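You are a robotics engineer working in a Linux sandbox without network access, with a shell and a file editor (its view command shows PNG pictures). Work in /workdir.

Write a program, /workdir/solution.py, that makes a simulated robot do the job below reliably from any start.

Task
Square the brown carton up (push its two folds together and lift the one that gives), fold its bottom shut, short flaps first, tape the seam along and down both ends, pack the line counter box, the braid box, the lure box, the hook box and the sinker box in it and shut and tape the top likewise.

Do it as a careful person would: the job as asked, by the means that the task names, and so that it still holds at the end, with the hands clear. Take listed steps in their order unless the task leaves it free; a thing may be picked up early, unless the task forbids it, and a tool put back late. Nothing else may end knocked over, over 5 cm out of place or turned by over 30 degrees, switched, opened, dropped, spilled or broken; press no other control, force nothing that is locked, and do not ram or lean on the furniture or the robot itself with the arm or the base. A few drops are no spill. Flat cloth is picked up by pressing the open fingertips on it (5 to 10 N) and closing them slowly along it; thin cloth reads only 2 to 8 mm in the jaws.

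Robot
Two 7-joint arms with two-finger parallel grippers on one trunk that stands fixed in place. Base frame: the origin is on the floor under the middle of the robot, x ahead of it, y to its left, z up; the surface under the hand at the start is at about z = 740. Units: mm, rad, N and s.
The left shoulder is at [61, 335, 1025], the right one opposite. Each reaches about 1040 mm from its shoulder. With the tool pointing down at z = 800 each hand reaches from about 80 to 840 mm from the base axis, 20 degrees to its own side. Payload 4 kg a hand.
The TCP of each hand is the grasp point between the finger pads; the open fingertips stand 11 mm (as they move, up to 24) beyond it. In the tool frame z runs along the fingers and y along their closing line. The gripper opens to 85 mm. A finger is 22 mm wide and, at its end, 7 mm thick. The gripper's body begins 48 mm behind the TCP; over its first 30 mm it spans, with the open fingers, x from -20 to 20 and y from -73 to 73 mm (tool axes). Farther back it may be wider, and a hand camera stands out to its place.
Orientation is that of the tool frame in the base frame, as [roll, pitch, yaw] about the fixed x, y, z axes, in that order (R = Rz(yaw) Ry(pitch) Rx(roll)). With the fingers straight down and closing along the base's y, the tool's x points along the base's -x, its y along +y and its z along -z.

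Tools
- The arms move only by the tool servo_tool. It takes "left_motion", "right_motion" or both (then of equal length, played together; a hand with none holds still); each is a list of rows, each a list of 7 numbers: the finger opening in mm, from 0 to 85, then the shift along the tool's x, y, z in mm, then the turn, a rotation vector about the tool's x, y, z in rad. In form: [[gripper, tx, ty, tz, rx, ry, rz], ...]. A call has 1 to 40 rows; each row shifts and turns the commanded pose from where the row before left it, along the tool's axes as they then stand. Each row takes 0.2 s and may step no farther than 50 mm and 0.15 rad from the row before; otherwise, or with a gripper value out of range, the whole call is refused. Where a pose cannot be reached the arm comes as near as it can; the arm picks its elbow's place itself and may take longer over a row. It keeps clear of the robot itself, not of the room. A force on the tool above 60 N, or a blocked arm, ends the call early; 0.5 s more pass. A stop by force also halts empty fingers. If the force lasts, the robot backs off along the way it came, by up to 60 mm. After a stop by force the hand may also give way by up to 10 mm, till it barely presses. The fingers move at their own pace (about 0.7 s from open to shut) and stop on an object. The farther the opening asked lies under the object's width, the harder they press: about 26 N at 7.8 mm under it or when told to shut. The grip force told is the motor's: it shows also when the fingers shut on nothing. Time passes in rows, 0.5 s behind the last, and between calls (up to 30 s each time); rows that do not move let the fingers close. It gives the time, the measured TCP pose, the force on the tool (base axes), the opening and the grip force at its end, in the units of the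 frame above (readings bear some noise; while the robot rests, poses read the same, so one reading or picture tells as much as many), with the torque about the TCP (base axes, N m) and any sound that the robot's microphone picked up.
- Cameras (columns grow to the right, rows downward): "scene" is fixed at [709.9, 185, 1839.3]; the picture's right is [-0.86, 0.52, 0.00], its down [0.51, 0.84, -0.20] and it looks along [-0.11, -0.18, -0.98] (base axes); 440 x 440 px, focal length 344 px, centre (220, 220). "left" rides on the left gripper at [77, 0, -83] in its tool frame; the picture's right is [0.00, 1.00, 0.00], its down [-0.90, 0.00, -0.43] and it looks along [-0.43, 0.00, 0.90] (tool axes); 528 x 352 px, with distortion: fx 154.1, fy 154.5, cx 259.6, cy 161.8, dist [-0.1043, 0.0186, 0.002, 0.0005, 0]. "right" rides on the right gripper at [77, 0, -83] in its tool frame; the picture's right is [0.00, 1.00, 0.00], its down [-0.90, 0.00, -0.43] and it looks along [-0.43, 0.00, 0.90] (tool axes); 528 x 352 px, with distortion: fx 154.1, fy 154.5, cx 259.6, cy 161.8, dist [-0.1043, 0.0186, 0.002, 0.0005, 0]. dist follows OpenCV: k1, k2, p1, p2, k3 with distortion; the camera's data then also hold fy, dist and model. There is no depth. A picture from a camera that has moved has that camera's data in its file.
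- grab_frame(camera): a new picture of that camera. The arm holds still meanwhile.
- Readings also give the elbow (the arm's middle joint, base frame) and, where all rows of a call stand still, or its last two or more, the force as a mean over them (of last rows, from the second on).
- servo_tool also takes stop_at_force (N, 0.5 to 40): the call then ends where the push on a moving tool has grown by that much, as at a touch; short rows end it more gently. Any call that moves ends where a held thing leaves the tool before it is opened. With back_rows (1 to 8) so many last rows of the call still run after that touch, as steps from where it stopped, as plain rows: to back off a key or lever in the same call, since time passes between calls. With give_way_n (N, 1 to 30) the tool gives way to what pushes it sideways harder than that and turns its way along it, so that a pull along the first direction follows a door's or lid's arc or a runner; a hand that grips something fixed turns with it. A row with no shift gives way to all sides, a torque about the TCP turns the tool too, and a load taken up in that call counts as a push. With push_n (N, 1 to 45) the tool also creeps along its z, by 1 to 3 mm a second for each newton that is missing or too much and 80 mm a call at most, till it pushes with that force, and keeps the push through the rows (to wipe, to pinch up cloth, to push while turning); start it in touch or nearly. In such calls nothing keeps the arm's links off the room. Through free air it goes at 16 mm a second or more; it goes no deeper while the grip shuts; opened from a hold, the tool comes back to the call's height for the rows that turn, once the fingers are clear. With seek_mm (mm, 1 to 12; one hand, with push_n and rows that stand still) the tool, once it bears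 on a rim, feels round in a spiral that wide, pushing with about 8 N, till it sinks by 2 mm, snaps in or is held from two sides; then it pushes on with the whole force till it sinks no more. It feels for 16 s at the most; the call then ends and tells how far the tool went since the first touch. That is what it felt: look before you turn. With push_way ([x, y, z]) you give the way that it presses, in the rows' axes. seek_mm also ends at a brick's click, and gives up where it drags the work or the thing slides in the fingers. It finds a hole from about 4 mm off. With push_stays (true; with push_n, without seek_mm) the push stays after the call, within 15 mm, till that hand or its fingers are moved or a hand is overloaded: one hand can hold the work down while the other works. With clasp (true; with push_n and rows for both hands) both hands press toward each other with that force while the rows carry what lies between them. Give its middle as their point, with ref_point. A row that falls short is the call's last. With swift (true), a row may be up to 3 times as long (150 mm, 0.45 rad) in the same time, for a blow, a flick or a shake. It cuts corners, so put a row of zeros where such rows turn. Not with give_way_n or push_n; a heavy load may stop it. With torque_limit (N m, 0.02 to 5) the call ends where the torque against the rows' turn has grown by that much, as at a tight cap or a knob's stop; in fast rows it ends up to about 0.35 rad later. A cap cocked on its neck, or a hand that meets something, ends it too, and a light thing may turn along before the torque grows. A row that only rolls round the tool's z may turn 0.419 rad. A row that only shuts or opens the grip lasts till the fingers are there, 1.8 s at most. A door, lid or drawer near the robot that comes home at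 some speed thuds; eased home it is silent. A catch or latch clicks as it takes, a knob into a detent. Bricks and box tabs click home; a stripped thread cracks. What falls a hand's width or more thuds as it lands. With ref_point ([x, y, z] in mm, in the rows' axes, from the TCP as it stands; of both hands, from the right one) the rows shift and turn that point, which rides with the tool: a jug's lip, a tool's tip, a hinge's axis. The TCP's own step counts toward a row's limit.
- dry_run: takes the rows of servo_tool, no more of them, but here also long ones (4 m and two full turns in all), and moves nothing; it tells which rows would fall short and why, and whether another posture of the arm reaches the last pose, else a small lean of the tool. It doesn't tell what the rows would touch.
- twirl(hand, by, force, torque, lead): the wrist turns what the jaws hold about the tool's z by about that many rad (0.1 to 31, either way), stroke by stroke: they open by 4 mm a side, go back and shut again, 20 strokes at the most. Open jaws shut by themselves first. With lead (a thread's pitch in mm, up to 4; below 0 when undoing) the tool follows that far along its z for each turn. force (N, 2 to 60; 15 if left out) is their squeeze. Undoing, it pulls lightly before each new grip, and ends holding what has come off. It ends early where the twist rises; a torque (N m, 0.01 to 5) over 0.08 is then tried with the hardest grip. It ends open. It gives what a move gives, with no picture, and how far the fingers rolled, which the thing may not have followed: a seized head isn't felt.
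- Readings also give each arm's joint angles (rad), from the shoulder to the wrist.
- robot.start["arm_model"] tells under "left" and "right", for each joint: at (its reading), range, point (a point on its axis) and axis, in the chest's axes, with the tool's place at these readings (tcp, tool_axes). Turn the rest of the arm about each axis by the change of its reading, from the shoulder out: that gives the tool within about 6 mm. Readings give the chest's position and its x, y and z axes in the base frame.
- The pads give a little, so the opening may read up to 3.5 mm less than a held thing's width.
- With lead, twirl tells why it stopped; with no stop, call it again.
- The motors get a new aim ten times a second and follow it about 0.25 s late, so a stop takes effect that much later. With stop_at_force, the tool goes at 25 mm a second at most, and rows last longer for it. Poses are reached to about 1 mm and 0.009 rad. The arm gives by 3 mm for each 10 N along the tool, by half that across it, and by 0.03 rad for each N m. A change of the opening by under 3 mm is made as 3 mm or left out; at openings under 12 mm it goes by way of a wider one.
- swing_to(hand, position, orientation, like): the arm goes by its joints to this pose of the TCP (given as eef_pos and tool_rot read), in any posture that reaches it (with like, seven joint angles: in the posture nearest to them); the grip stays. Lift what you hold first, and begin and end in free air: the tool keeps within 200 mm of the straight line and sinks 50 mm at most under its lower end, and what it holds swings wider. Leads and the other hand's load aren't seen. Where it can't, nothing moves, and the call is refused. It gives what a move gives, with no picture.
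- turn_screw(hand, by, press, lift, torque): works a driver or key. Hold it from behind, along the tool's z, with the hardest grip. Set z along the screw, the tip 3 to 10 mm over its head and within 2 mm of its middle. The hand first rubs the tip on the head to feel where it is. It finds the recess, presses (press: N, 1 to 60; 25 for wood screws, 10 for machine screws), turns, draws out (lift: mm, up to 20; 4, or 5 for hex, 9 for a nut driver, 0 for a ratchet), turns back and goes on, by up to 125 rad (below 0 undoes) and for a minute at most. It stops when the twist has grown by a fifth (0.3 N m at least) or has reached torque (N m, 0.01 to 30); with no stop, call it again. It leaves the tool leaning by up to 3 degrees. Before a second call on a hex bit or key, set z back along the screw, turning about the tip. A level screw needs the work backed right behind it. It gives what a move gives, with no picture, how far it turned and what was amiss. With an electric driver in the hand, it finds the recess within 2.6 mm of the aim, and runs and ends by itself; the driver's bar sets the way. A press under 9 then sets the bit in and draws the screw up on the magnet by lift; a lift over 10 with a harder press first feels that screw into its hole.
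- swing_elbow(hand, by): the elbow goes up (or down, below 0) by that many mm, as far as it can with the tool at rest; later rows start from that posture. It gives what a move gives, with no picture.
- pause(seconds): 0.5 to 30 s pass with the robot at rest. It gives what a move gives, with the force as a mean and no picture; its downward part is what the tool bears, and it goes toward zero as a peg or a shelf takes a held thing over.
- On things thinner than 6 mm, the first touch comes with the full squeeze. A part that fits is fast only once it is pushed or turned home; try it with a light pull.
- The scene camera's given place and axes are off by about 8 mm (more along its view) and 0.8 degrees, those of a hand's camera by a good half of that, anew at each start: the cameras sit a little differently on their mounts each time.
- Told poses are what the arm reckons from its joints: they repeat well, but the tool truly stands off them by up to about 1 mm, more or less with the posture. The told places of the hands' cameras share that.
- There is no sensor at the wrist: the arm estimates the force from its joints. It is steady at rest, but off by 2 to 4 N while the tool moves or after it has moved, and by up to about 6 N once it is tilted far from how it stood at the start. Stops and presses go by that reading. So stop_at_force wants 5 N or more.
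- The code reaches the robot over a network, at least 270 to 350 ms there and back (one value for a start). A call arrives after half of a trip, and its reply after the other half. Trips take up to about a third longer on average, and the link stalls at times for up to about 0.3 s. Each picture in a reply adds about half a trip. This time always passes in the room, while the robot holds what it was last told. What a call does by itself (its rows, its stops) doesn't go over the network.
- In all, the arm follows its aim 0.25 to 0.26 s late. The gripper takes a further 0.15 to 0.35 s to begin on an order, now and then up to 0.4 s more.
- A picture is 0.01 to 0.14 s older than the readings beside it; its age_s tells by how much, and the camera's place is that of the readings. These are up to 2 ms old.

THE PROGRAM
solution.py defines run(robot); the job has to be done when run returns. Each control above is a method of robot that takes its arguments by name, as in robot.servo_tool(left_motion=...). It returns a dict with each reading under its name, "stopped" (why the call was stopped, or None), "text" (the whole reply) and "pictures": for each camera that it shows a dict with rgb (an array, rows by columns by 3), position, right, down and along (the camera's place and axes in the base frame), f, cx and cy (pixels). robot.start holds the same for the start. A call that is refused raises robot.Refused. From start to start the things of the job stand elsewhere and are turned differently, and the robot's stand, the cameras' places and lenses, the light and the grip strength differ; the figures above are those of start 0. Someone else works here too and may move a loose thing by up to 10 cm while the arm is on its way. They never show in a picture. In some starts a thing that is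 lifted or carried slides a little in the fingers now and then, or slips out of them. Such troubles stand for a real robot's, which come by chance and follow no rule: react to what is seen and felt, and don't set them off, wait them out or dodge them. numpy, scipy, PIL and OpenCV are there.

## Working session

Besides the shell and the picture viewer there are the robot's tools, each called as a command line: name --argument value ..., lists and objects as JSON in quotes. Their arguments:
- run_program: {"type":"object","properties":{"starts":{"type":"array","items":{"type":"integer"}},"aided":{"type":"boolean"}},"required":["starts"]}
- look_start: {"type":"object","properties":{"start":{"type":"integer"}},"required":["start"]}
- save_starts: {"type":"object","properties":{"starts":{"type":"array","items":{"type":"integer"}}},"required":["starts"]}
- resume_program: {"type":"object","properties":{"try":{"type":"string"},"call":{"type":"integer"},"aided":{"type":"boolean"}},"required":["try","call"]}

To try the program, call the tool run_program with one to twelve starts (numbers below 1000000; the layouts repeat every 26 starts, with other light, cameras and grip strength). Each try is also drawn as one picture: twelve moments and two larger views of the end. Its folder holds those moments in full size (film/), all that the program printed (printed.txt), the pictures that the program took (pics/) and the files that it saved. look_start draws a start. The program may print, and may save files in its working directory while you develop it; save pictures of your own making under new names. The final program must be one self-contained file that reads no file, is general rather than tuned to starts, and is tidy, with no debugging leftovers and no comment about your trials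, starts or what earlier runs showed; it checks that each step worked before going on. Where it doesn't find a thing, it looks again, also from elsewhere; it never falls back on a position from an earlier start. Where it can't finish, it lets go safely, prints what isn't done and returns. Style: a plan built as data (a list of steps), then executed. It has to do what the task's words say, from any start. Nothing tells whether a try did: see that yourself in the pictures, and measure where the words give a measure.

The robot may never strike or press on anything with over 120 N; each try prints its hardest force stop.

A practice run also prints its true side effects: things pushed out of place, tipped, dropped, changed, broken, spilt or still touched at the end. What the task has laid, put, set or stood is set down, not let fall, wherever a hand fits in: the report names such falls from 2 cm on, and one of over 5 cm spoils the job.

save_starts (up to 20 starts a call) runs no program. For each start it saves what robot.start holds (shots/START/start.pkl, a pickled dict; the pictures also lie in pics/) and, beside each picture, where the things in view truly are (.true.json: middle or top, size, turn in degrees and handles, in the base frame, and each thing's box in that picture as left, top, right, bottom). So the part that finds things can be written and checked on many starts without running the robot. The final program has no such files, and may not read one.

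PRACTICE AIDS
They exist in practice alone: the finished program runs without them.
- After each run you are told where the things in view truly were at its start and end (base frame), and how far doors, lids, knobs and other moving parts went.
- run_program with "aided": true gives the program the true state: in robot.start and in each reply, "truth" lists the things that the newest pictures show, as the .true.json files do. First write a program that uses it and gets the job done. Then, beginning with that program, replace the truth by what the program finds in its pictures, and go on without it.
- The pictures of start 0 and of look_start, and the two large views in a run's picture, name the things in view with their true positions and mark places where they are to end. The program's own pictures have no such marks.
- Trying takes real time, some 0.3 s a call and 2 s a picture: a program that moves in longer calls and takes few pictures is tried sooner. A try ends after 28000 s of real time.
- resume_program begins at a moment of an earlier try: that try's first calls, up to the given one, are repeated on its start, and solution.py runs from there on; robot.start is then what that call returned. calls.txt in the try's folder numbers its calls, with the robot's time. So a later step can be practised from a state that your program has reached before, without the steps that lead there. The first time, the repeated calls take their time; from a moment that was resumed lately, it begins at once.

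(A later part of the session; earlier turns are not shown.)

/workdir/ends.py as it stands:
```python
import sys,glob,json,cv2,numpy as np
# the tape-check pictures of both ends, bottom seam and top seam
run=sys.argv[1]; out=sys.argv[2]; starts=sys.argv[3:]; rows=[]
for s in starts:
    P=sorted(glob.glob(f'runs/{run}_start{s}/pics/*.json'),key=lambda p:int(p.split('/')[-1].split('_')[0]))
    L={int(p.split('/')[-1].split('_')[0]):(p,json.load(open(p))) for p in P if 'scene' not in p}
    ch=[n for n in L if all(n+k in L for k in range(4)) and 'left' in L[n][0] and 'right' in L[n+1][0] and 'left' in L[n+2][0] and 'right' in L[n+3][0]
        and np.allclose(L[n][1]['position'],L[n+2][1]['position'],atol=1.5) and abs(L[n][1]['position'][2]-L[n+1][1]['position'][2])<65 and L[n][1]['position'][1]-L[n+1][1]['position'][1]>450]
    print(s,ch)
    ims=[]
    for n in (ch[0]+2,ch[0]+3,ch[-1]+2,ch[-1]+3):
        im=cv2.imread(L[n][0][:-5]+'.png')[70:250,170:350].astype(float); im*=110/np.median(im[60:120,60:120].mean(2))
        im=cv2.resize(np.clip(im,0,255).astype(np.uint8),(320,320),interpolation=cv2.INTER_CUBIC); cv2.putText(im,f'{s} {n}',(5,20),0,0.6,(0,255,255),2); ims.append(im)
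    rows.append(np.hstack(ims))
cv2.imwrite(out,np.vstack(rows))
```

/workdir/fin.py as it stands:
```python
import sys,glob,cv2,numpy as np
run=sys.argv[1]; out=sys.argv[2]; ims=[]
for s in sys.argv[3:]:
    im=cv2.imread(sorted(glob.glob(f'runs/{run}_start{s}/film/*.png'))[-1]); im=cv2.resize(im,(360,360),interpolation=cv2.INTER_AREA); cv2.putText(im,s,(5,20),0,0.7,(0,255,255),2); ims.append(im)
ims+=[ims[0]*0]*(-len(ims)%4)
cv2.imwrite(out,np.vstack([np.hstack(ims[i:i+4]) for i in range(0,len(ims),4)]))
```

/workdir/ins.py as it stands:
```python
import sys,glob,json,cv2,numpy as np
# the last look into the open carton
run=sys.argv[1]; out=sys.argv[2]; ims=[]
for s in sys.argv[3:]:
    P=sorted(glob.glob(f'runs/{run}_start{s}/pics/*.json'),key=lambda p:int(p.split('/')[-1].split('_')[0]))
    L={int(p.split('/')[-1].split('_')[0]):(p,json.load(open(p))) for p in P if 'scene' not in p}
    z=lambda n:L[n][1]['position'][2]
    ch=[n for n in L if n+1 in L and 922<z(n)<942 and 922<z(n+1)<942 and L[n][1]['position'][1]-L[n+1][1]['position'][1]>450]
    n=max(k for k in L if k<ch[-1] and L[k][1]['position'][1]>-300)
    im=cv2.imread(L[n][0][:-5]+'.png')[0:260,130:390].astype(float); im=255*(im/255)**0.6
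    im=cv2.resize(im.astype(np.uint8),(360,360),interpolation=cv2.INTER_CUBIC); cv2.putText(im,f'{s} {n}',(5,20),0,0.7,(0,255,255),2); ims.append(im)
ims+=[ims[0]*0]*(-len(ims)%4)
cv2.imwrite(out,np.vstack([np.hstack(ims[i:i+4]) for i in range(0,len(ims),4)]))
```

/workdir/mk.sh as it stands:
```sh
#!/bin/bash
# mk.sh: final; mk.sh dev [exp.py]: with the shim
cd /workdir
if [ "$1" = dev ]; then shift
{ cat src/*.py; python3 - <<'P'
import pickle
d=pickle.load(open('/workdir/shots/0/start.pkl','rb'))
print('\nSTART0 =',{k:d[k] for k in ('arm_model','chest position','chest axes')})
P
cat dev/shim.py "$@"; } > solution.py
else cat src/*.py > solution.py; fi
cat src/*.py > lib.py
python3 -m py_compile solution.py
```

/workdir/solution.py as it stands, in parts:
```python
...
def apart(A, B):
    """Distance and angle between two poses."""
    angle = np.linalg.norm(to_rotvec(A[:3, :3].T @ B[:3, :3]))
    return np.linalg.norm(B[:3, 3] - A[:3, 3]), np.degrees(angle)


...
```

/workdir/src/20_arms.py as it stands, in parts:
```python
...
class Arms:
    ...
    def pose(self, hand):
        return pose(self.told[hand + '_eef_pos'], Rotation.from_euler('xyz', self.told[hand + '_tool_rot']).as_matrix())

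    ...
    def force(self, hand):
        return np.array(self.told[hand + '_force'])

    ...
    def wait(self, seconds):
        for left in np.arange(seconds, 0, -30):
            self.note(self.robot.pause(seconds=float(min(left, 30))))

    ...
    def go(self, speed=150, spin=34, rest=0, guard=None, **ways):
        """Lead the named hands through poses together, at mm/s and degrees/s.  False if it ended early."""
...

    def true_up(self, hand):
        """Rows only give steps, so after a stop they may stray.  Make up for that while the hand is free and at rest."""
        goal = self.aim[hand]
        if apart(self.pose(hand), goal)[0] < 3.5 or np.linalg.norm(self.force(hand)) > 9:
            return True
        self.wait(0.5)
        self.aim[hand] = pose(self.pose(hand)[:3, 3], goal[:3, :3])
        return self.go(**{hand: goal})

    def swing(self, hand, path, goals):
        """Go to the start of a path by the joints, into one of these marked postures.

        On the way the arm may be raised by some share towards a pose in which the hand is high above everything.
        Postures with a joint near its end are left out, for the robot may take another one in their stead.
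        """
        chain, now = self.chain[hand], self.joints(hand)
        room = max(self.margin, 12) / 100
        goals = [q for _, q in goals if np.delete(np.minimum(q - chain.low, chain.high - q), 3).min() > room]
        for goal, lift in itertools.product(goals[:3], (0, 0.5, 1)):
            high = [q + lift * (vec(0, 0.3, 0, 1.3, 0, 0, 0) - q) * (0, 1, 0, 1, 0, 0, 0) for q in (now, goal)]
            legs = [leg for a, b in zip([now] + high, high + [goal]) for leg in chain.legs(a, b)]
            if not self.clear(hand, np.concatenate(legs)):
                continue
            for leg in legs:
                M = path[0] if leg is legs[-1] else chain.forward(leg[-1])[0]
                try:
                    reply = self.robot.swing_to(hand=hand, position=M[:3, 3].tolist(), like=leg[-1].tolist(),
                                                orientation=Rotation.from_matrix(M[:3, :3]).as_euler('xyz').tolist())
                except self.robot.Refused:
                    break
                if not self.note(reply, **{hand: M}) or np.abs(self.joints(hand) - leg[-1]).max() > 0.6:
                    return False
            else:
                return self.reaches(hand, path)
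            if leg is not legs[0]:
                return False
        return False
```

```bash
cd /workdir && f(){ sed -n "$2p" runs/098_start$1/log.txt | grep "OFF left\|swing.* L \|lay_gun\|lift_gun\|true_up" | sed 's/ q\[[^]]*\]//g' | cut -c1-80; echo; }; f 4165 130,215; f 4161 345,425; f 4163 300,365
```

```text
    OFF left 0.5 0.07 load 0 -> 0.5
    OFF left 0.9 0.34 load 0 -> 0.9
186 443s swing approach L 880 229 932 F 0 -0 1 g0.0  
    OFF left 0.8 0.14 load 0 -> 0.8
192 448s servo lift_gun L 906 196 808 F -0 -0 0 g60.1  
193 450s servo lift_gun L 935 163 774 F 0 -1 0 g60.1  
194 452s servo lift_gun L 935 163 775 F -0 1 0 g22.0  
196 458s servo lift_gun L 871 240 924 F -0 -2 -3 g22.0  
    OFF left 1.1 0.39 load 1 -> 1.1
220 515s servo lay_gun_down L 873 238 928 F -0 -1 -2 g22.0  
221 516s pause true_up L 873 239 925 F 0 -0 -3 g22.0 R 621 54 934 F 0 -3 10 g0.0
222 517s servo true_up L 871 240 924 F -0 -1 -4 g22.0  
    OFF left 4.5 0.32 load 1 -> 0.4
224 523s servo lay_gun_down L 932 166 784 F 0 -0 -4 g22.0  
225 524s servo lay_gun_down L 934 164 775 F -0 -0 -4 g22.0  
227 529s servo lay_gun_down L 879 230 842 F 0 -1 -0 g60.8  
    OFF left 1.7 0.22 load 0 -> 1.7
240 548s swing bring_both L 667 484 855 F 1 0 0 g60.8  
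241 550s swing bring_both L 756 482 902 F -2 -1 1 g60.8  
242 555s swing bring_both L 577 282 977 F 0 -1 -1 g60.8  
    OFF left 1.0 0.21 load 0 -> 1.0
    OFF left 0.8 0.20 load 0 -> 0.8

    OFF left 1.7 0.17 load 0 -> 1.7
    OFF left 2.5 0.29 load 0 -> 2.5
    OFF left 1.6 0.16 load 0 -> 1.6
    OFF left 3.4 0.12 load 0 -> 3.4
507 1051s servo lift_gun L 920 123 807 F 0 -1 0 g60.8  
508 1054s servo lift_gun L 952 94 772 F 1 1 2 g60.8  
509 1057s servo lift_gun L 953 94 772 F 2 1 2 g23.5  
511 1064s servo lift_gun L 876 159 923 F 2 1 -4 g23.5  
    OFF left 1.7 0.39 load 1 -> 1.7
535 1120s servo lay_gun_down L 873 158 924 F -0 0 -4 g23.5  
    OFF left 1.5 0.63 load 1 -> 1.5
537 1126s servo lay_gun_down L 949 98 781 F 2 -0 -3 g23.5  
538 1127s servo lay_gun_down L 951 97 773 F -0 -0 -2 g23.5  
540 1132s servo lay_gun_down L 883 149 841 F 2 -0 -0 g60.5  
    OFF left 2.8 0.29 load 0 -> 2.8
    OFF left 3.2 0.22 load 0 -> 3.2

    OFF left 1.2 0.09 load 1 -> 1.2
    OFF left 2.2 0.22 load 0 -> 2.2
    OFF left 2.3 0.22 load 1 -> 2.3
    OFF left 3.1 0.25 load 0 -> 3.1
    OFF left 3.0 0.33 load 0 -> 3.0
    OFF left 2.2 0.08 load 0 -> 2.2
```

```bash
cd /workdir && python - <<'E'
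p='src/20_arms.py'; s=open(p).read()
a=s.index('    def true_up'); b=s.index('    def swing(')
s=s[:a]+'''    def true_up(self, hand):
        """Rows only give steps, so in time they stray.  Make up for that while the hand is free and at rest."""
        goal = self.aim[hand]

        def astray():
            return apart(self.pose(hand), goal)[0] > 2.5 and np.linalg.norm(self.force(hand)) < 9

        if astray():
            self.wait(1)
        if not astray():
            return True
        self.aim[hand] = pose(self.pose(hand)[:3, 3], goal[:3, :3])
        return self.go(**{hand: goal})

'''+s[b:]
open(p,'w').write(s)
E
./mk.sh && python -m pyflakes solution.py; cp -r src bak/src_0103k; cp solution.py bak/solution_099.py; grep -c "" solution.py; grep -n "LOG\|pickle\|truth" solution.py
```

```text
2389
python3.13: No module named pyflakes
```

run_program --starts '[4168,4169,4170,4171,4172,4173,4174,4175,4176,4177,4178,4179]'

```text
start 4168: the program ran to its end; ended at 1239 s after 569 calls; force stops 0; side effects: none; picture: runs/099_start4168/film.png
truly, at the start (base frame, mm): line counter box middle [550.0, -197.0, 760.0], turned 93.0 degrees; brown carton inside top [618.0, 234.0, 818.0], turned -112.0 degrees; braid box middle [465.0, -103.0, 758.0], turned 135.0 degrees; lure box middle [409.0, 95.0, 754.0], turned -100.0 degrees; hook box middle [298.0, 1.0, 752.0], turned 160.0 degrees; sinker box middle [630.0, -94.0, 754.0], turned -65.0 degrees; brown carton left bottom flap middle [594.0, 282.0, 748.0], turned to 0.0 degrees (shut 90.0, open 0.0); brown carton front bottom flap middle [577.0, 251.0, 742.0], turned to 0.0 degrees (shut 90.0, open 0.0); brown carton left wall middle [673.0, 250.0, 748.0], turned to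 2.0 degrees (shut 90.0, open 0.0); brown carton back bottom flap middle [521.0, 112.0, 751.0], turned to 0.0 degrees (shut 90.0, open 0.0); brown carton back wall middle [603.0, 78.0, 751.0], turned to 178.0 degrees (shut 90.0, open 0.0); brown carton left top flap middle [751.0, 218.0, 748.0], turned to 0.0 degrees (shut 90.0, open 0.0); brown carton back top flap middle [685.0, 45.0, 751.0], turned to 0.0 degrees (shut 90.0, open 0.0); brown carton front top flap middle [742.0, 184.0, 742.0], turned to 0.0 degrees (shut 90.0, open 0.0)
truly, at the end (base frame, mm): brown carton middle [682.0, 140.0, 792.0], turned -78.0 degrees; brown carton left wall middle [584.0, 231.0, 792.0], turned to 87.5 degrees (shut 90.0, open 0.0); brown carton left top flap middle [594.0, 194.0, 839.0], turned to 90.0 degrees (shut 90.0, open 0.0)
truly, parts that move: brown carton left bottom flap turns from 90 (shut) to 0 (open) degrees: 0 at the start, 0 to 134.9 on the way, 89.7 at the end; brown carton front bottom flap turns from 90 (shut) to 0 (open) degrees: 0 at the start, 0 to 90.3 on the way, 90 at the end; brown carton left wall turns from 90 (shut) to 0 (open) degrees: 2 at the start, 2 to 135 on the way, 87.5 at the end; brown carton back bottom flap turns from 90 (shut) to 0 (open) degrees: 0 at the start, -2.5 to 90.3 on the way, 90 at the end; brown carton back wall turns from 90 (shut) to 0 (open) degrees: 178 at the start, 45 to 178 on the way, 92.5 at the end; brown carton left top flap turns from 90 (shut) to 0 (open) degrees: 0 at the start, 0 to 128.5 on the way, 90 at the end; brown carton back top flap turns from 90 (shut) to 0 (open) degrees: 0 at the start, -4.8 to 90.6 on the way, 90.2 at the end; brown carton front top flap turns from 90 (shut) to 0 (open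) degrees: 0 at the start, -0.1 to 90.3 on the way, 90.3 at the end
The carton is packed and taped.

start 4169: the program ran to its end; ended at 1168 s after 541 calls; force stops 0; side effects: none; picture: runs/099_start4169/film.png
truly, at the start (base frame, mm): line counter box middle [534.0, -229.0, 760.0], turned 41.0 degrees; brown carton inside top [577.0, 243.0, 818.0], turned -141.0 degrees; braid box middle [651.0, -24.0, 758.0], turned 134.0 degrees; lure box middle [387.0, -92.0, 754.0], turned -119.0 degrees; hook box middle [347.0, -26.0, 752.0], turned 43.0 degrees; sinker box middle [445.0, -155.0, 754.0], turned 170.0 degrees; brown carton back top flap middle [545.0, 45.0, 751.0], turned to 0.0 degrees (shut 90.0, open 0.0); brown carton left bottom flap middle [579.0, 296.0, 748.0], turned to 0.0 degrees (shut 90.0, open 0.0); brown carton front bottom flap middle [549.0, 277.0, 742.0], turned to 0.0 degrees (shut 90.0, open 0.0); brown carton left wall middle [632.0, 230.0, 748.0], turned to 2.0 degrees (shut 90.0, open 0.0); brown carton back bottom flap middle [433.0, 183.0, 751.0], turned to 0.0 degrees (shut 90.0, open 0.0); brown carton back wall middle [489.0, 114.0, 751.0], turned to 178.0 degrees (shut 90.0, open 0.0); brown carton left top flap middle [686.0, 164.0, 748.0], turned to 0.0 degrees (shut 90.0, open 0.0); brown carton front top flap middle [661.0, 139.0, 742.0], turned to 0.0 degrees (shut 90.0, open 0.0); carton leaflet middle [861.0, -202.0, 825.0], turned -139.0 degrees
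truly, at the end (base frame, mm): brown carton middle [678.0, 202.0, 792.0], turned -71.0 degrees; brown carton left wall middle [569.0, 280.0, 792.0], turned to 88.1 degrees (shut 90.0, open 0.0); brown carton left top flap middle [583.0, 244.0, 839.0], turned to 90.0 degrees (shut 90.0, open 0.0); brown carton back top flap middle [571.0, 159.0, 843.0], turned to 90.2 degrees (shut 90.0, open 0.0)
truly, parts that move: brown carton back top flap turns from 90 (shut) to 0 (open) degrees: 0 at the start, -1.1 to 90.3 on the way, 90.2 at the end; brown carton left bottom flap turns from 90 (shut) to 0 (open) degrees: 0 at the start, 0 to 135.8 on the way, 89.7 at the end; brown carton front bottom flap turns from 90 (shut) to 0 (open) degrees: 0 at the start, 0 to 90.3 on the way, 90 at the end; brown carton left wall turns from 90 (shut) to 0 (open) degrees: 2 at the start, 2 to 135 on the way, 88.1 at the end; brown carton back bottom flap turns from 90 (shut) to 0 (open) degrees: 0 at the start, -2.3 to 90.3 on the way, 90 at the end; brown carton back wall turns from 90 (shut) to 0 (open) degrees: 178 at the start, 45 to 178 on the way, 91.9 at the end; brown carton left top flap turns from 90 (shut) to 0 (open) degrees: 0 at the start, 0 to 130.1 on the way, 90 at the end; brown carton front top flap turns from 90 (shut) to 0 (open) degrees: 0 at the start, 0 to 90.3 on the way, 90.3 at the end
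The carton is packed and taped.

start 4170: the program ran to its end; ended at 1225 s after 594 calls; force stops 0; side effects: none; picture: runs/099_start4170/film.png
truly, at the start (base frame, mm): line counter box middle [576.0, -106.0, 760.0], turned 50.0 degrees; brown carton inside top [690.0, 230.0, 818.0], turned -135.0 degrees; braid box middle [691.0, -142.0, 758.0], turned -36.0 degrees; lure box middle [477.0, -60.0, 754.0], turned -134.0 degrees; hook box middle [429.0, -12.0, 752.0], turned -137.0 degrees; sinker box middle [329.0, -26.0, 754.0], turned -76.0 degrees; brown carton back bottom flap middle [552.0, 155.0, 751.0], turned to 0.0 degrees (shut 90.0, open 0.0); brown carton front bottom flap middle [658.0, 261.0, 742.0], turned to 0.0 degrees (shut 90.0, open 0.0); brown carton left bottom flap middle [686.0, 283.0, 748.0], turned to 0.0 degrees (shut 90.0, open 0.0); brown carton back wall middle [615.0, 92.0, 751.0], turned to 178.0 degrees (shut 90.0, open 0.0); brown carton back top flap middle [678.0, 29.0, 751.0], turned to 0.0 degrees (shut 90.0, open 0.0); brown carton left wall middle [746.0, 223.0, 748.0], turned to 2.0 degrees (shut 90.0, open 0.0)
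truly, at the end (base frame, mm): brown carton middle [709.0, 164.0, 792.0], turned -77.0 degrees; brown carton left wall middle [610.0, 253.0, 792.0], turned to 87.5 degrees (shut 90.0, open 0.0); brown carton left top flap middle [620.0, 216.0, 839.0], turned to 90.0 degrees (shut 90.0, open 0.0)
truly, parts that move: brown carton back bottom flap turns from 90 (shut) to 0 (open) degrees: 0 at the start, -2.5 to 90.3 on the way, 90 at the end; brown carton front bottom flap turns from 90 (shut) to 0 (open) degrees: 0 at the start, 0 to 90.3 on the way, 90 at the end; brown carton left bottom flap turns from 90 (shut) to 0 (open) degrees: 0 at the start, 0 to 130.9 on the way, 89.7 at the end; brown carton back wall turns from 90 (shut) to 0 (open) degrees: 178 at the start, 45 to 178 on the way, 92.5 at the end; brown carton back top flap turns from 90 (shut) to 0 (open) degrees: 0 at the start, -4.4 to 90.6 on the way, 90.2 at the end; brown carton left wall turns from 90 (shut) to 0 (open) degrees: 2 at the start, 2 to 135 on the way, 87.5 at the end; brown carton left top flap turns from 90 (shut) to 0 (open) degrees: 0 at the start, 0 to 128.8 on the way, 90 at the end; brown carton front top flap turns from 90 (shut) to 0 (open) degrees: 0 at the start, -0.5 to 90.3 on the way, 90.3 at the end
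The carton is packed and taped.

start 4171: the program ran to its end; ended at 1292 s after 595 calls; force stops 0; side effects: none; picture: runs/099_start4171/film.png
truly, at the start (base frame, mm): line counter box middle [621.0, -297.0, 760.0], turned -73.0 degrees; brown carton inside top [709.0, 170.0, 818.0], turned -140.0 degrees; braid box middle [675.0, -180.0, 758.0], turned -44.0 degrees; lure box middle [551.0, -141.0, 754.0], turned -142.0 degrees; hook box middle [462.0, -108.0, 752.0], turned -120.0 degrees; sinker box middle [440.0, -23.0, 754.0], turned 41.0 degrees; brown carton back bottom flap middle [566.0, 108.0, 751.0], turned to 0.0 degrees (shut 90.0, open 0.0); brown carton back top flap middle [679.0, -29.0, 751.0], turned to 0.0 degrees (shut 90.0, open 0.0); brown carton back wall middle [622.0, 40.0, 751.0], turned to 178.0 degrees (shut 90.0, open 0.0); brown carton front bottom flap middle [681.0, 204.0, 742.0], turned to 0.0 degrees (shut 90.0, open 0.0); brown carton left bottom flap middle [710.0, 223.0, 748.0], turned to 0.0 degrees (shut 90.0, open 0.0); brown carton left wall middle [765.0, 158.0, 748.0], turned to 2.0 degrees (shut 90.0, open 0.0); brown carton front top flap middle [794.0, 67.0, 742.0], turned to 0.0 degrees (shut 90.0, open 0.0); brown carton left top flap middle [819.0, 92.0, 748.0], turned to 0.0 degrees (shut 90.0, open 0.0)
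truly, at the end (base frame, mm): brown carton middle [712.0, 51.0, 792.0], turned -97.0 degrees
truly, parts that move: brown carton back bottom flap turns from 90 (shut) to 0 (open) degrees: 0 at the start, -2.6 to 90.3 on the way, 90 at the end; brown carton back top flap turns from 90 (shut) to 0 (open) degrees: 0 at the start, -4.4 to 90.3 on the way, 90.2 at the end; brown carton back wall turns from 90 (shut) to 0 (open) degrees: 178 at the start, 45 to 178 on the way, 91.6 at the end; brown carton front bottom flap turns from 90 (shut) to 0 (open) degrees: 0 at the start, 0 to 90.3 on the way, 90 at the end; brown carton left bottom flap turns from 90 (shut) to 0 (open) degrees: 0 at the start, 0 to 132 on the way, 89.7 at the end; brown carton left wall turns from 90 (shut) to 0 (open) degrees: 2 at the start, 2 to 135 on the way, 88.4 at the end; brown carton front top flap turns from 90 (shut) to 0 (open) degrees: 0 at the start, -0.1 to 90.3 on the way, 90.3 at the end; brown carton left top flap turns from 90 (shut) to 0 (open) degrees: 0 at the start, 0 to 128.6 on the way, 90 at the end
The carton is packed and taped.

start 4172: the program ran to its end; ended at 1202 s after 563 calls; force stops 0; side effects: none; picture: runs/099_start4172/film.png
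truly, at the start (base frame, mm): line counter box middle [668.0, -205.0, 760.0], turned 123.0 degrees; brown carton inside top [708.0, 104.0, 818.0], turned -150.0 degrees; braid box middle [583.0, -278.0, 758.0], turned 70.0 degrees; lure box middle [453.0, -133.0, 754.0], turned -123.0 degrees; hook box middle [741.0, -150.0, 752.0], turned 149.0 degrees; sinker box middle [419.0, -22.0, 754.0], turned -137.0 degrees; brown carton back top flap middle [644.0, -86.0, 751.0], turned to 0.0 degrees (shut 90.0, open 0.0); brown carton back wall middle [600.0, -9.0, 751.0], turned to 178.0 degrees (shut 90.0, open 0.0); brown carton back bottom flap middle [556.0, 68.0, 751.0], turned to 0.0 degrees (shut 90.0, open 0.0); brown carton front bottom flap middle [686.0, 143.0, 742.0], turned to 0.0 degrees (shut 90.0, open 0.0); brown carton front top flap middle [775.0, -11.0, 742.0], turned to 0.0 degrees (shut 90.0, open 0.0); brown carton left bottom flap middle [719.0, 157.0, 748.0], turned to 0.0 degrees (shut 90.0, open 0.0); brown carton left top flap middle [803.0, 9.0, 748.0], turned to 0.0 degrees (shut 90.0, open 0.0)
truly, at the end (base frame, mm): brown carton middle [701.0, 74.0, 792.0], turned -93.0 degrees
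truly, parts that move: brown carton back top flap turns from 90 (shut) to 0 (open) degrees: 0 at the start, -4.5 to 90.6 on the way, 90.2 at the end; brown carton back wall turns from 90 (shut) to 0 (open) degrees: 178 at the start, 45 to 178 on the way, 92.5 at the end; brown carton back bottom flap turns from 90 (shut) to 0 (open) degrees: 0 at the start, -2.6 to 90.3 on the way, 90 at the end; brown carton front bottom flap turns from 90 (shut) to 0 (open) degrees: 0 at the start, 0 to 90.3 on the way, 90 at the end; brown carton front top flap turns from 90 (shut) to 0 (open) degrees: 0 at the start, -0.1 to 90.3 on the way, 90.3 at the end; brown carton left bottom flap turns from 90 (shut) to 0 (open) degrees: 0 at the start, 0 to 131.9 on the way, 89.7 at the end; brown carton left top flap turns from 90 (shut) to 0 (open) degrees: 0 at the start, 0 to 128.7 on the way, 90 at the end; brown carton left wall turns from 90 (shut) to 0 (open) degrees: 2 at the start, 2 to 135 on the way, 87.5 at the end
The carton is packed and taped.

start 4173: the program ran to its end; ended at 1322 s after 596 calls; force stops 0; side effects: none; picture: runs/099_start4173/film.png
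truly, at the start (base frame, mm): line counter box middle [637.0, -292.0, 760.0], turned 44.0 degrees; brown carton inside top [637.0, 128.0, 818.0], turned -119.0 degrees; braid box middle [755.0, -131.0, 758.0], turned 39.0 degrees; lure box middle [425.0, -132.0, 754.0], turned -124.0 degrees; hook box middle [379.0, -34.0, 752.0], turned -73.0 degrees; sinker box middle [548.0, -195.0, 754.0], turned 27.0 degrees; brown carton left bottom flap middle [619.0, 178.0, 748.0], turned to 0.0 degrees (shut 90.0, open 0.0); brown carton front bottom flap middle [598.0, 149.0, 742.0], turned to 0.0 degrees (shut 90.0, open 0.0); brown carton back bottom flap middle [525.0, 18.0, 751.0], turned to 0.0 degrees (shut 90.0, open 0.0); brown carton left wall middle [693.0, 137.0, 748.0], turned to 2.0 degrees (shut 90.0, open 0.0); brown carton back wall middle [603.0, -25.0, 751.0], turned to 178.0 degrees (shut 90.0, open 0.0); brown carton left top flap middle [767.0, 96.0, 748.0], turned to 0.0 degrees (shut 90.0, open 0.0); brown carton back top flap middle [681.0, -68.0, 751.0], turned to 0.0 degrees (shut 90.0, open 0.0); brown carton front top flap middle [754.0, 63.0, 742.0], turned to 0.0 degrees (shut 90.0, open 0.0)
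truly, at the end (base frame, mm): brown carton middle [702.0, 72.0, 792.0], turned -92.0 degrees
truly, parts that move: brown carton left bottom flap turns from 90 (shut) to 0 (open) degrees: 0 at the start, 0 to 133.3 on the way, 89.7 at the end; brown carton front bottom flap turns from 90 (shut) to 0 (open) degrees: 0 at the start, 0 to 90.3 on the way, 90 at the end; brown carton back bottom flap turns from 90 (shut) to 0 (open) degrees: 0 at the start, -2.7 to 90.3 on the way, 90 at the end; brown carton left wall turns from 90 (shut) to 0 (open) degrees: 2 at the start, 2 to 135 on the way, 87.6 at the end; brown carton back wall turns from 90 (shut) to 0 (open) degrees: 178 at the start, 45 to 178 on the way, 92.4 at the end; brown carton left top flap turns from 90 (shut) to 0 (open) degrees: 0 at the start, 0 to 129.1 on the way, 90 at the end; brown carton back top flap turns from 90 (shut) to 0 (open) degrees: 0 at the start, -4.3 to 90.6 on the way, 90.2 at the end; brown carton front top flap turns from 90 (shut) to 0 (open) degrees: 0 at the start, -0.5 to 90.3 on the way, 90.3 at the end
The carton is packed and taped.

start 4174: the program ran to its end; ended at 1290 s after 585 calls; force stops 0; side effects: none; picture: runs/099_start4174/film.png
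truly, at the start (base frame, mm): line counter box middle [555.0, -229.0, 760.0], turned -145.0 degrees; brown carton inside top [669.0, 204.0, 818.0], turned -137.0 degrees; braid box middle [681.0, -118.0, 758.0], turned 84.0 degrees; lure box middle [352.0, -39.0, 754.0], turned -10.0 degrees; hook box middle [414.0, 124.0, 752.0], turned -145.0 degrees; sinker box middle [473.0, -170.0, 754.0], turned 142.0 degrees; brown carton back bottom flap middle [529.0, 135.0, 751.0], turned to 0.0 degrees (shut 90.0, open 0.0); brown carton back top flap middle [650.0, 5.0, 751.0], turned to 0.0 degrees (shut 90.0, open 0.0); brown carton front bottom flap middle [639.0, 237.0, 742.0], turned to 0.0 degrees (shut 90.0, open 0.0); brown carton left bottom flap middle [667.0, 258.0, 748.0], turned to 0.0 degrees (shut 90.0, open 0.0); brown carton back wall middle [589.0, 70.0, 751.0], turned to 178.0 degrees (shut 90.0, open 0.0); brown carton left wall middle [725.0, 195.0, 748.0], turned to 2.0 degrees (shut 90.0, open 0.0); carton leaflet middle [888.0, -230.0, 825.0], turned -139.0 degrees
truly, at the end (base frame, mm): brown carton middle [680.0, 131.0, 792.0], turned -82.0 degrees; brown carton left wall middle [588.0, 227.0, 792.0], turned to 87.6 degrees (shut 90.0, open 0.0); brown carton left top flap middle [595.0, 190.0, 839.0], turned to 90.0 degrees (shut 90.0, open 0.0)
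truly, parts that move: brown carton back bottom flap turns from 90 (shut) to 0 (open) degrees: 0 at the start, -2.4 to 90.3 on the way, 90 at the end; brown carton back top flap turns from 90 (shut) to 0 (open) degrees: 0 at the start, -2.7 to 90.6 on the way, 90.2 at the end; brown carton front bottom flap turns from 90 (shut) to 0 (open) degrees: 0 at the start, 0 to 90.3 on the way, 90 at the end; brown carton left bottom flap turns from 90 (shut) to 0 (open) degrees: 0 at the start, 0 to 135.9 on the way, 89.7 at the end; brown carton back wall turns from 90 (shut) to 0 (open) degrees: 178 at the start, 45 to 178 on the way, 92.4 at the end; brown carton left wall turns from 90 (shut) to 0 (open) degrees: 2 at the start, 2 to 135 on the way, 87.6 at the end; brown carton left top flap turns from 90 (shut) to 0 (open) degrees: 0 at the start, 0 to 129 on the way, 90 at the end; brown carton front top flap turns from 90 (shut) to 0 (open) degrees: 0 at the start, 0 to 90.3 on the way, 90.3 at the end
Could not turn the carton over: the right arm finds no way to [605. -68. 887.].
The carton is packed and taped.

start 4175: the program ran to its end; ended at 1260 s after 581 calls; force stops 0; side effects: none; picture: runs/099_start4175/film.png
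truly, at the start (base frame, mm): line counter box middle [652.0, -215.0, 760.0], turned 23.0 degrees; brown carton inside top [690.0, 159.0, 818.0], turned -135.0 degrees; braid box middle [532.0, -186.0, 758.0], turned -137.0 degrees; lure box middle [477.0, -131.0, 754.0], turned -134.0 degrees; hook box middle [429.0, -83.0, 752.0], turned -137.0 degrees; sinker box middle [366.0, -54.0, 754.0], turned 133.0 degrees; brown carton back bottom flap middle [552.0, 84.0, 751.0], turned to 0.0 degrees (shut 90.0, open 0.0); brown carton right bottom flap middle [530.0, 57.0, 744.0], turned to -0.0 degrees (shut 90.0, open 0.0); brown carton front bottom flap middle [658.0, 190.0, 742.0], turned to 0.0 degrees (shut 90.0, open 0.0); brown carton left bottom flap middle [686.0, 212.0, 748.0], turned to 0.0 degrees (shut 90.0, open 0.0); brown carton back wall middle [615.0, 21.0, 751.0], turned to 178.0 degrees (shut 90.0, open 0.0); brown carton right wall middle [590.0, -4.0, 744.0], turned to 2.0 degrees (shut 90.0, open 0.0); brown carton left wall middle [746.0, 152.0, 748.0], turned to 2.0 degrees (shut 90.0, open 0.0); brown carton back top flap middle [678.0, -42.0, 751.0], turned to 0.0 degrees (shut 90.0, open 0.0); brown carton front top flap middle [784.0, 64.0, 742.0], turned to 0.0 degrees (shut 90.0, open 0.0); brown carton left top flap middle [806.0, 92.0, 748.0], turned to 0.0 degrees (shut 90.0, open 0.0)
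truly, at the end (base frame, mm): brown carton middle [717.0, 89.0, 792.0], turned -87.0 degrees
truly, parts that move: brown carton back bottom flap turns from 90 (shut) to 0 (open) degrees: 0 at the start, -2.6 to 90.3 on the way, 90 at the end; brown carton right bottom flap turns from 90 (shut) to 0 (open) degrees: -0 at the start, -0 to 129.4 on the way, 89.7 at the end; brown carton front bottom flap turns from 90 (shut) to 0 (open) degrees: 0 at the start, 0 to 90.3 on the way, 90 at the end; brown carton left bottom flap turns from 90 (shut) to 0 (open) degrees: 0 at the start, 0 to 133.6 on the way, 89.7 at the end; brown carton back wall turns from 90 (shut) to 0 (open) degrees: 178 at the start, 45 to 178 on the way, 92.5 at the end; brown carton right wall turns from 90 (shut) to 0 (open) degrees: 2 at the start, 2 to 92.8 on the way, 87.5 at the end; brown carton left wall turns from 90 (shut) to 0 (open) degrees: 2 at the start, 2 to 135 on the way, 87.5 at the end; brown carton back top flap turns from 90 (shut) to 0 (open) degrees: 0 at the start, -3 to 90.3 on the way, 90.2 at the end
The carton is packed and taped.

start 4176: the program ran to its end; ended at 1280 s after 588 calls; force stops 0; side effects: none; picture: runs/099_start4176/film.png
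truly, at the start (base frame, mm): line counter box middle [618.0, -315.0, 760.0], turned 16.0 degrees; brown carton inside top [669.0, 212.0, 818.0], turned -132.0 degrees; braid box middle [558.0, -195.0, 758.0], turned 166.0 degrees; lure box middle [756.0, -175.0, 754.0], turned 39.0 degrees; hook box middle [480.0, -125.0, 752.0], turned -115.0 degrees; sinker box middle [424.0, -63.0, 754.0], turned -69.0 degrees; brown carton back bottom flap middle [536.0, 130.0, 751.0], turned to 0.0 degrees (shut 90.0, open 0.0); brown carton back wall middle [602.0, 71.0, 751.0], turned to 178.0 degrees (shut 90.0, open 0.0); brown carton front bottom flap middle [636.0, 241.0, 742.0], turned to 0.0 degrees (shut 90.0, open 0.0); brown carton left bottom flap middle [663.0, 265.0, 748.0], turned to 0.0 degrees (shut 90.0, open 0.0); brown carton left wall middle [726.0, 208.0, 748.0], turned to 2.0 degrees (shut 90.0, open 0.0); brown carton back top flap middle [668.0, 11.0, 751.0], turned to 0.0 degrees (shut 90.0, open 0.0); brown carton front top flap middle [768.0, 122.0, 742.0], turned to 0.0 degrees (shut 90.0, open 0.0); brown carton left top flap middle [789.0, 151.0, 748.0], turned to 0.0 degrees (shut 90.0, open 0.0)
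truly, at the end (base frame, mm): brown carton middle [711.0, 47.0, 792.0], turned -98.0 degrees
truly, parts that move: brown carton back bottom flap turns from 90 (shut) to 0 (open) degrees: 0 at the start, -2.7 to 90.3 on the way, 90 at the end; brown carton back wall turns from 90 (shut) to 0 (open) degrees: 178 at the start, 45 to 178 on the way, 92.5 at the end; brown carton front bottom flap turns from 90 (shut) to 0 (open) degrees: 0 at the start, 0 to 90.3 on the way, 90 at the end; brown carton left bottom flap turns from 90 (shut) to 0 (open) degrees: 0 at the start, 0 to 131.1 on the way, 89.7 at the end; brown carton left wall turns from 90 (shut) to 0 (open) degrees: 2 at the start, 2 to 135 on the way, 87.5 at the end; brown carton back top flap turns from 90 (shut) to 0 (open) degrees: 0 at the start, -4.3 to 90.3 on the way, 90.2 at the end; brown carton front top flap turns from 90 (shut) to 0 (open) degrees: 0 at the start, -0.7 to 90.3 on the way, 90.3 at the end; brown carton left top flap turns from 90 (shut) to 0 (open) degrees: 0 at the start, 0 to 129.5 on the way, 90 at the end
The carton is packed and taped.

start 4177: the program ran to its end; ended at 1300 s after 599 calls; force stops 0; side effects: none; picture: runs/099_start4177/film.png
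truly, at the start (base frame, mm): line counter box middle [660.0, -130.0, 760.0], turned -68.0 degrees; brown carton inside top [626.0, 246.0, 818.0], turned -116.0 degrees; braid box middle [514.0, -137.0, 758.0], turned 130.0 degrees; lure box middle [387.0, -42.0, 754.0], turned 151.0 degrees; hook box middle [493.0, -30.0, 752.0], turned 138.0 degrees; sinker box middle [395.0, 85.0, 754.0], turned 168.0 degrees; brown carton left bottom flap middle [605.0, 295.0, 748.0], turned to 0.0 degrees (shut 90.0, open 0.0); brown carton front bottom flap middle [586.0, 266.0, 742.0], turned to 0.0 degrees (shut 90.0, open 0.0); brown carton left wall middle [682.0, 258.0, 748.0], turned to 2.0 degrees (shut 90.0, open 0.0); brown carton back bottom flap middle [521.0, 131.0, 751.0], turned to 0.0 degrees (shut 90.0, open 0.0); brown carton back wall middle [601.0, 92.0, 751.0], turned to 178.0 degrees (shut 90.0, open 0.0); brown carton left top flap middle [758.0, 221.0, 748.0], turned to 0.0 degrees (shut 90.0, open 0.0); brown carton back top flap middle [681.0, 53.0, 751.0], turned to 0.0 degrees (shut 90.0, open 0.0); brown carton front top flap middle [746.0, 188.0, 742.0], turned to 0.0 degrees (shut 90.0, open 0.0)
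truly, at the end (base frame, mm): brown carton middle [719.0, 141.0, 792.0], turned -77.0 degrees; brown carton left wall middle [619.0, 230.0, 792.0], turned to 88.0 degrees (shut 90.0, open 0.0); brown carton left top flap middle [629.0, 193.0, 839.0], turned to 90.0 degrees (shut 90.0, open 0.0)
truly, parts that move: brown carton left bottom flap turns from 90 (shut) to 0 (open) degrees: 0 at the start, 0 to 132.3 on the way, 89.7 at the end; brown carton front bottom flap turns from 90 (shut) to 0 (open) degrees: 0 at the start, 0 to 90.3 on the way, 90 at the end; brown carton left wall turns from 90 (shut) to 0 (open) degrees: 2 at the start, 2 to 135 on the way, 88 at the end; brown carton back bottom flap turns from 90 (shut) to 0 (open) degrees: 0 at the start, -2.6 to 90.3 on the way, 90 at the end; brown carton back wall turns from 90 (shut) to 0 (open) degrees: 178 at the start, 45 to 178 on the way, 92 at the end; brown carton left top flap turns from 90 (shut) to 0 (open) degrees: 0 at the start, 0 to 128.9 on the way, 90 at the end; brown carton back top flap turns from 90 (shut) to 0 (open) degrees: 0 at the start, -4 to 90.6 on the way, 90.2 at the end; brown carton front top flap turns from 90 (shut) to 0 (open) degrees: 0 at the start, 0 to 90.3 on the way, 90.3 at the end
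The carton is packed and taped.

start 4178: the program ran to its end; ended at 1329 s after 611 calls; force stops 0; side effects: none; picture: runs/099_start4178/film.png
truly, at the start (base frame, mm): line counter box middle [676.0, -83.0, 760.0], turned 82.0 degrees; brown carton inside top [671.0, 277.0, 818.0], turned -129.0 degrees; braid box middle [456.0, 10.0, 758.0], turned 26.0 degrees; lure box middle [404.0, -90.0, 754.0], turned -63.0 degrees; hook box middle [319.0, -10.0, 752.0], turned 134.0 degrees; sinker box middle [537.0, -132.0, 754.0], turned -103.0 degrees; brown carton back bottom flap middle [543.0, 188.0, 751.0], turned to 0.0 degrees (shut 90.0, open 0.0); brown carton front bottom flap middle [637.0, 305.0, 742.0], turned to 0.0 degrees (shut 90.0, open 0.0); brown carton left bottom flap middle [662.0, 330.0, 748.0], turned to 0.0 degrees (shut 90.0, open 0.0); brown carton back wall middle [612.0, 133.0, 751.0], turned to 178.0 degrees (shut 90.0, open 0.0); brown carton back top flap middle [682.0, 77.0, 751.0], turned to 0.0 degrees (shut 90.0, open 0.0); brown carton left wall middle [728.0, 277.0, 748.0], turned to 2.0 degrees (shut 90.0, open 0.0); brown carton front top flap middle [775.0, 194.0, 742.0], turned to 0.0 degrees (shut 90.0, open 0.0); brown carton left top flap middle [794.0, 224.0, 748.0], turned to 0.0 degrees (shut 90.0, open 0.0); carton leaflet middle [893.0, -207.0, 825.0], turned -138.0 degrees
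truly, at the end (base frame, mm): brown carton middle [696.0, 164.0, 792.0], turned -76.0 degrees; brown carton left wall middle [596.0, 251.0, 792.0], turned to 87.6 degrees (shut 90.0, open 0.0); brown carton left top flap middle [606.0, 215.0, 839.0], turned to 90.0 degrees (shut 90.0, open 0.0)
truly, parts that move: brown carton back bottom flap turns from 90 (shut) to 0 (open) degrees: 0 at the start, -2.3 to 90.3 on the way, 90 at the end; brown carton front bottom flap turns from 90 (shut) to 0 (open) degrees: 0 at the start, 0 to 90.3 on the way, 90 at the end; brown carton left bottom flap turns from 90 (shut) to 0 (open) degrees: 0 at the start, 0 to 134.2 on the way, 89.7 at the end; brown carton back wall turns from 90 (shut) to 0 (open) degrees: 178 at the start, 45 to 178 on the way, 92.4 at the end; brown carton back top flap turns from 90 (shut) to 0 (open) degrees: 0 at the start, -3.7 to 90.6 on the way, 90.1 at the end; brown carton left wall turns from 90 (shut) to 0 (open) degrees: 2 at the start, 2 to 135 on the way, 87.6 at the end; brown carton front top flap turns from 90 (shut) to 0 (open) degrees: 0 at the start, 0 to 90.3 on the way, 90.3 at the end; brown carton left top flap turns from 90 (shut) to 0 (open) degrees: 0 at the start, 0 to 129.1 on the way, 90 at the end
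At 443 s a thing has slipped out of the left hand.
At 928 s a thing has slipped out of the left hand.
The carton is packed and taped.

start 4179: the program ran to its end; ended at 1279 s after 631 calls; force stops 0; side effects: none; picture: runs/099_start4179/film.png
truly, at the start (base frame, mm): line counter box middle [583.0, -300.0, 760.0], turned -161.0 degrees; brown carton inside top [690.0, 159.0, 818.0], turned -135.0 degrees; braid box middle [500.0, -209.0, 758.0], turned 63.0 degrees; lure box middle [477.0, -131.0, 754.0], turned -134.0 degrees; hook box middle [429.0, -83.0, 752.0], turned -137.0 degrees; sinker box middle [385.0, 4.0, 754.0], turned -123.0 degrees; brown carton back top flap middle [678.0, -42.0, 751.0], turned to 0.0 degrees (shut 90.0, open 0.0); brown carton back bottom flap middle [552.0, 84.0, 751.0], turned to 0.0 degrees (shut 90.0, open 0.0); brown carton back wall middle [615.0, 21.0, 751.0], turned to 178.0 degrees (shut 90.0, open 0.0); brown carton front bottom flap middle [658.0, 190.0, 742.0], turned to 0.0 degrees (shut 90.0, open 0.0); brown carton left bottom flap middle [686.0, 212.0, 748.0], turned to 0.0 degrees (shut 90.0, open 0.0)
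truly, at the end (base frame, mm): brown carton middle [710.0, 100.0, 792.0], turned -88.0 degrees
truly, parts that move: brown carton back top flap turns from 90 (shut) to 0 (open) degrees: 0 at the start, -4.3 to 90.6 on the way, 90.2 at the end; brown carton back bottom flap turns from 90 (shut) to 0 (open) degrees: 0 at the start, -2.6 to 90.3 on the way, 90 at the end; brown carton back wall turns from 90 (shut) to 0 (open) degrees: 178 at the start, 45 to 178 on the way, 92.4 at the end; brown carton front bottom flap turns from 90 (shut) to 0 (open) degrees: 0 at the start, 0 to 90.3 on the way, 90 at the end; brown carton left bottom flap turns from 90 (shut) to 0 (open) degrees: 0 at the start, 0 to 133.1 on the way, 89.7 at the end; brown carton left wall turns from 90 (shut) to 0 (open) degrees: 2 at the start, 2 to 135 on the way, 87.6 at the end; brown carton left top flap turns from 90 (shut) to 0 (open) degrees: 0 at the start, 0 to 127 on the way, 90 at the end; brown carton front top flap turns from 90 (shut) to 0 (open) degrees: 0 at the start, 0 to 90.3 on the way, 90.3 at the end
At 846 s a thing has slipped out of the left hand.
At 930 s a thing has slipped out of the left hand.
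The carton is packed and taped.
```

```bash
cd /workdir; S="4168 4169 4170 4171 4172 4173 4174 4175 4176 4177 4178 4179"; python ins.py 099 v/i.png $S; python fin.py 099 v/f.png $S; python ends.py 099 v/e1.png 4168 4169 4170 4171; python ends.py 099 v/e2.png 4172 4173 4174 4175; python ends.py 099 v/e3.png 4176 4177 4178 4179; ls -la v/i.png v/f.png v/e?.png
```

```text
4168 [247, 588]
4169 [222, 562]
4170 [260, 616]
4171 [265, 603]
4172 [244, 585]
4173 [266, 608]
4174 [245, 608]
4175 [261, 603]
4176 [259, 598]
4177 [263, 619]
4178 [264, 631]
4179 [261, 653]
-rw-r--r-- 1 agent agent 2217177 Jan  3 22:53 v/e1.png
-rw-r--r-- 1 agent agent 2106488 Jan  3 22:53 v/e2.png
-rw-r--r-- 1 agent agent 2162627 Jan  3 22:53 v/e3.png
-rw-r--r-- 1 agent agent 1720183 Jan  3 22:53 v/f.png
-rw-r--r-- 1 agent agent 2296885 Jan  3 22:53 v/i.png
```

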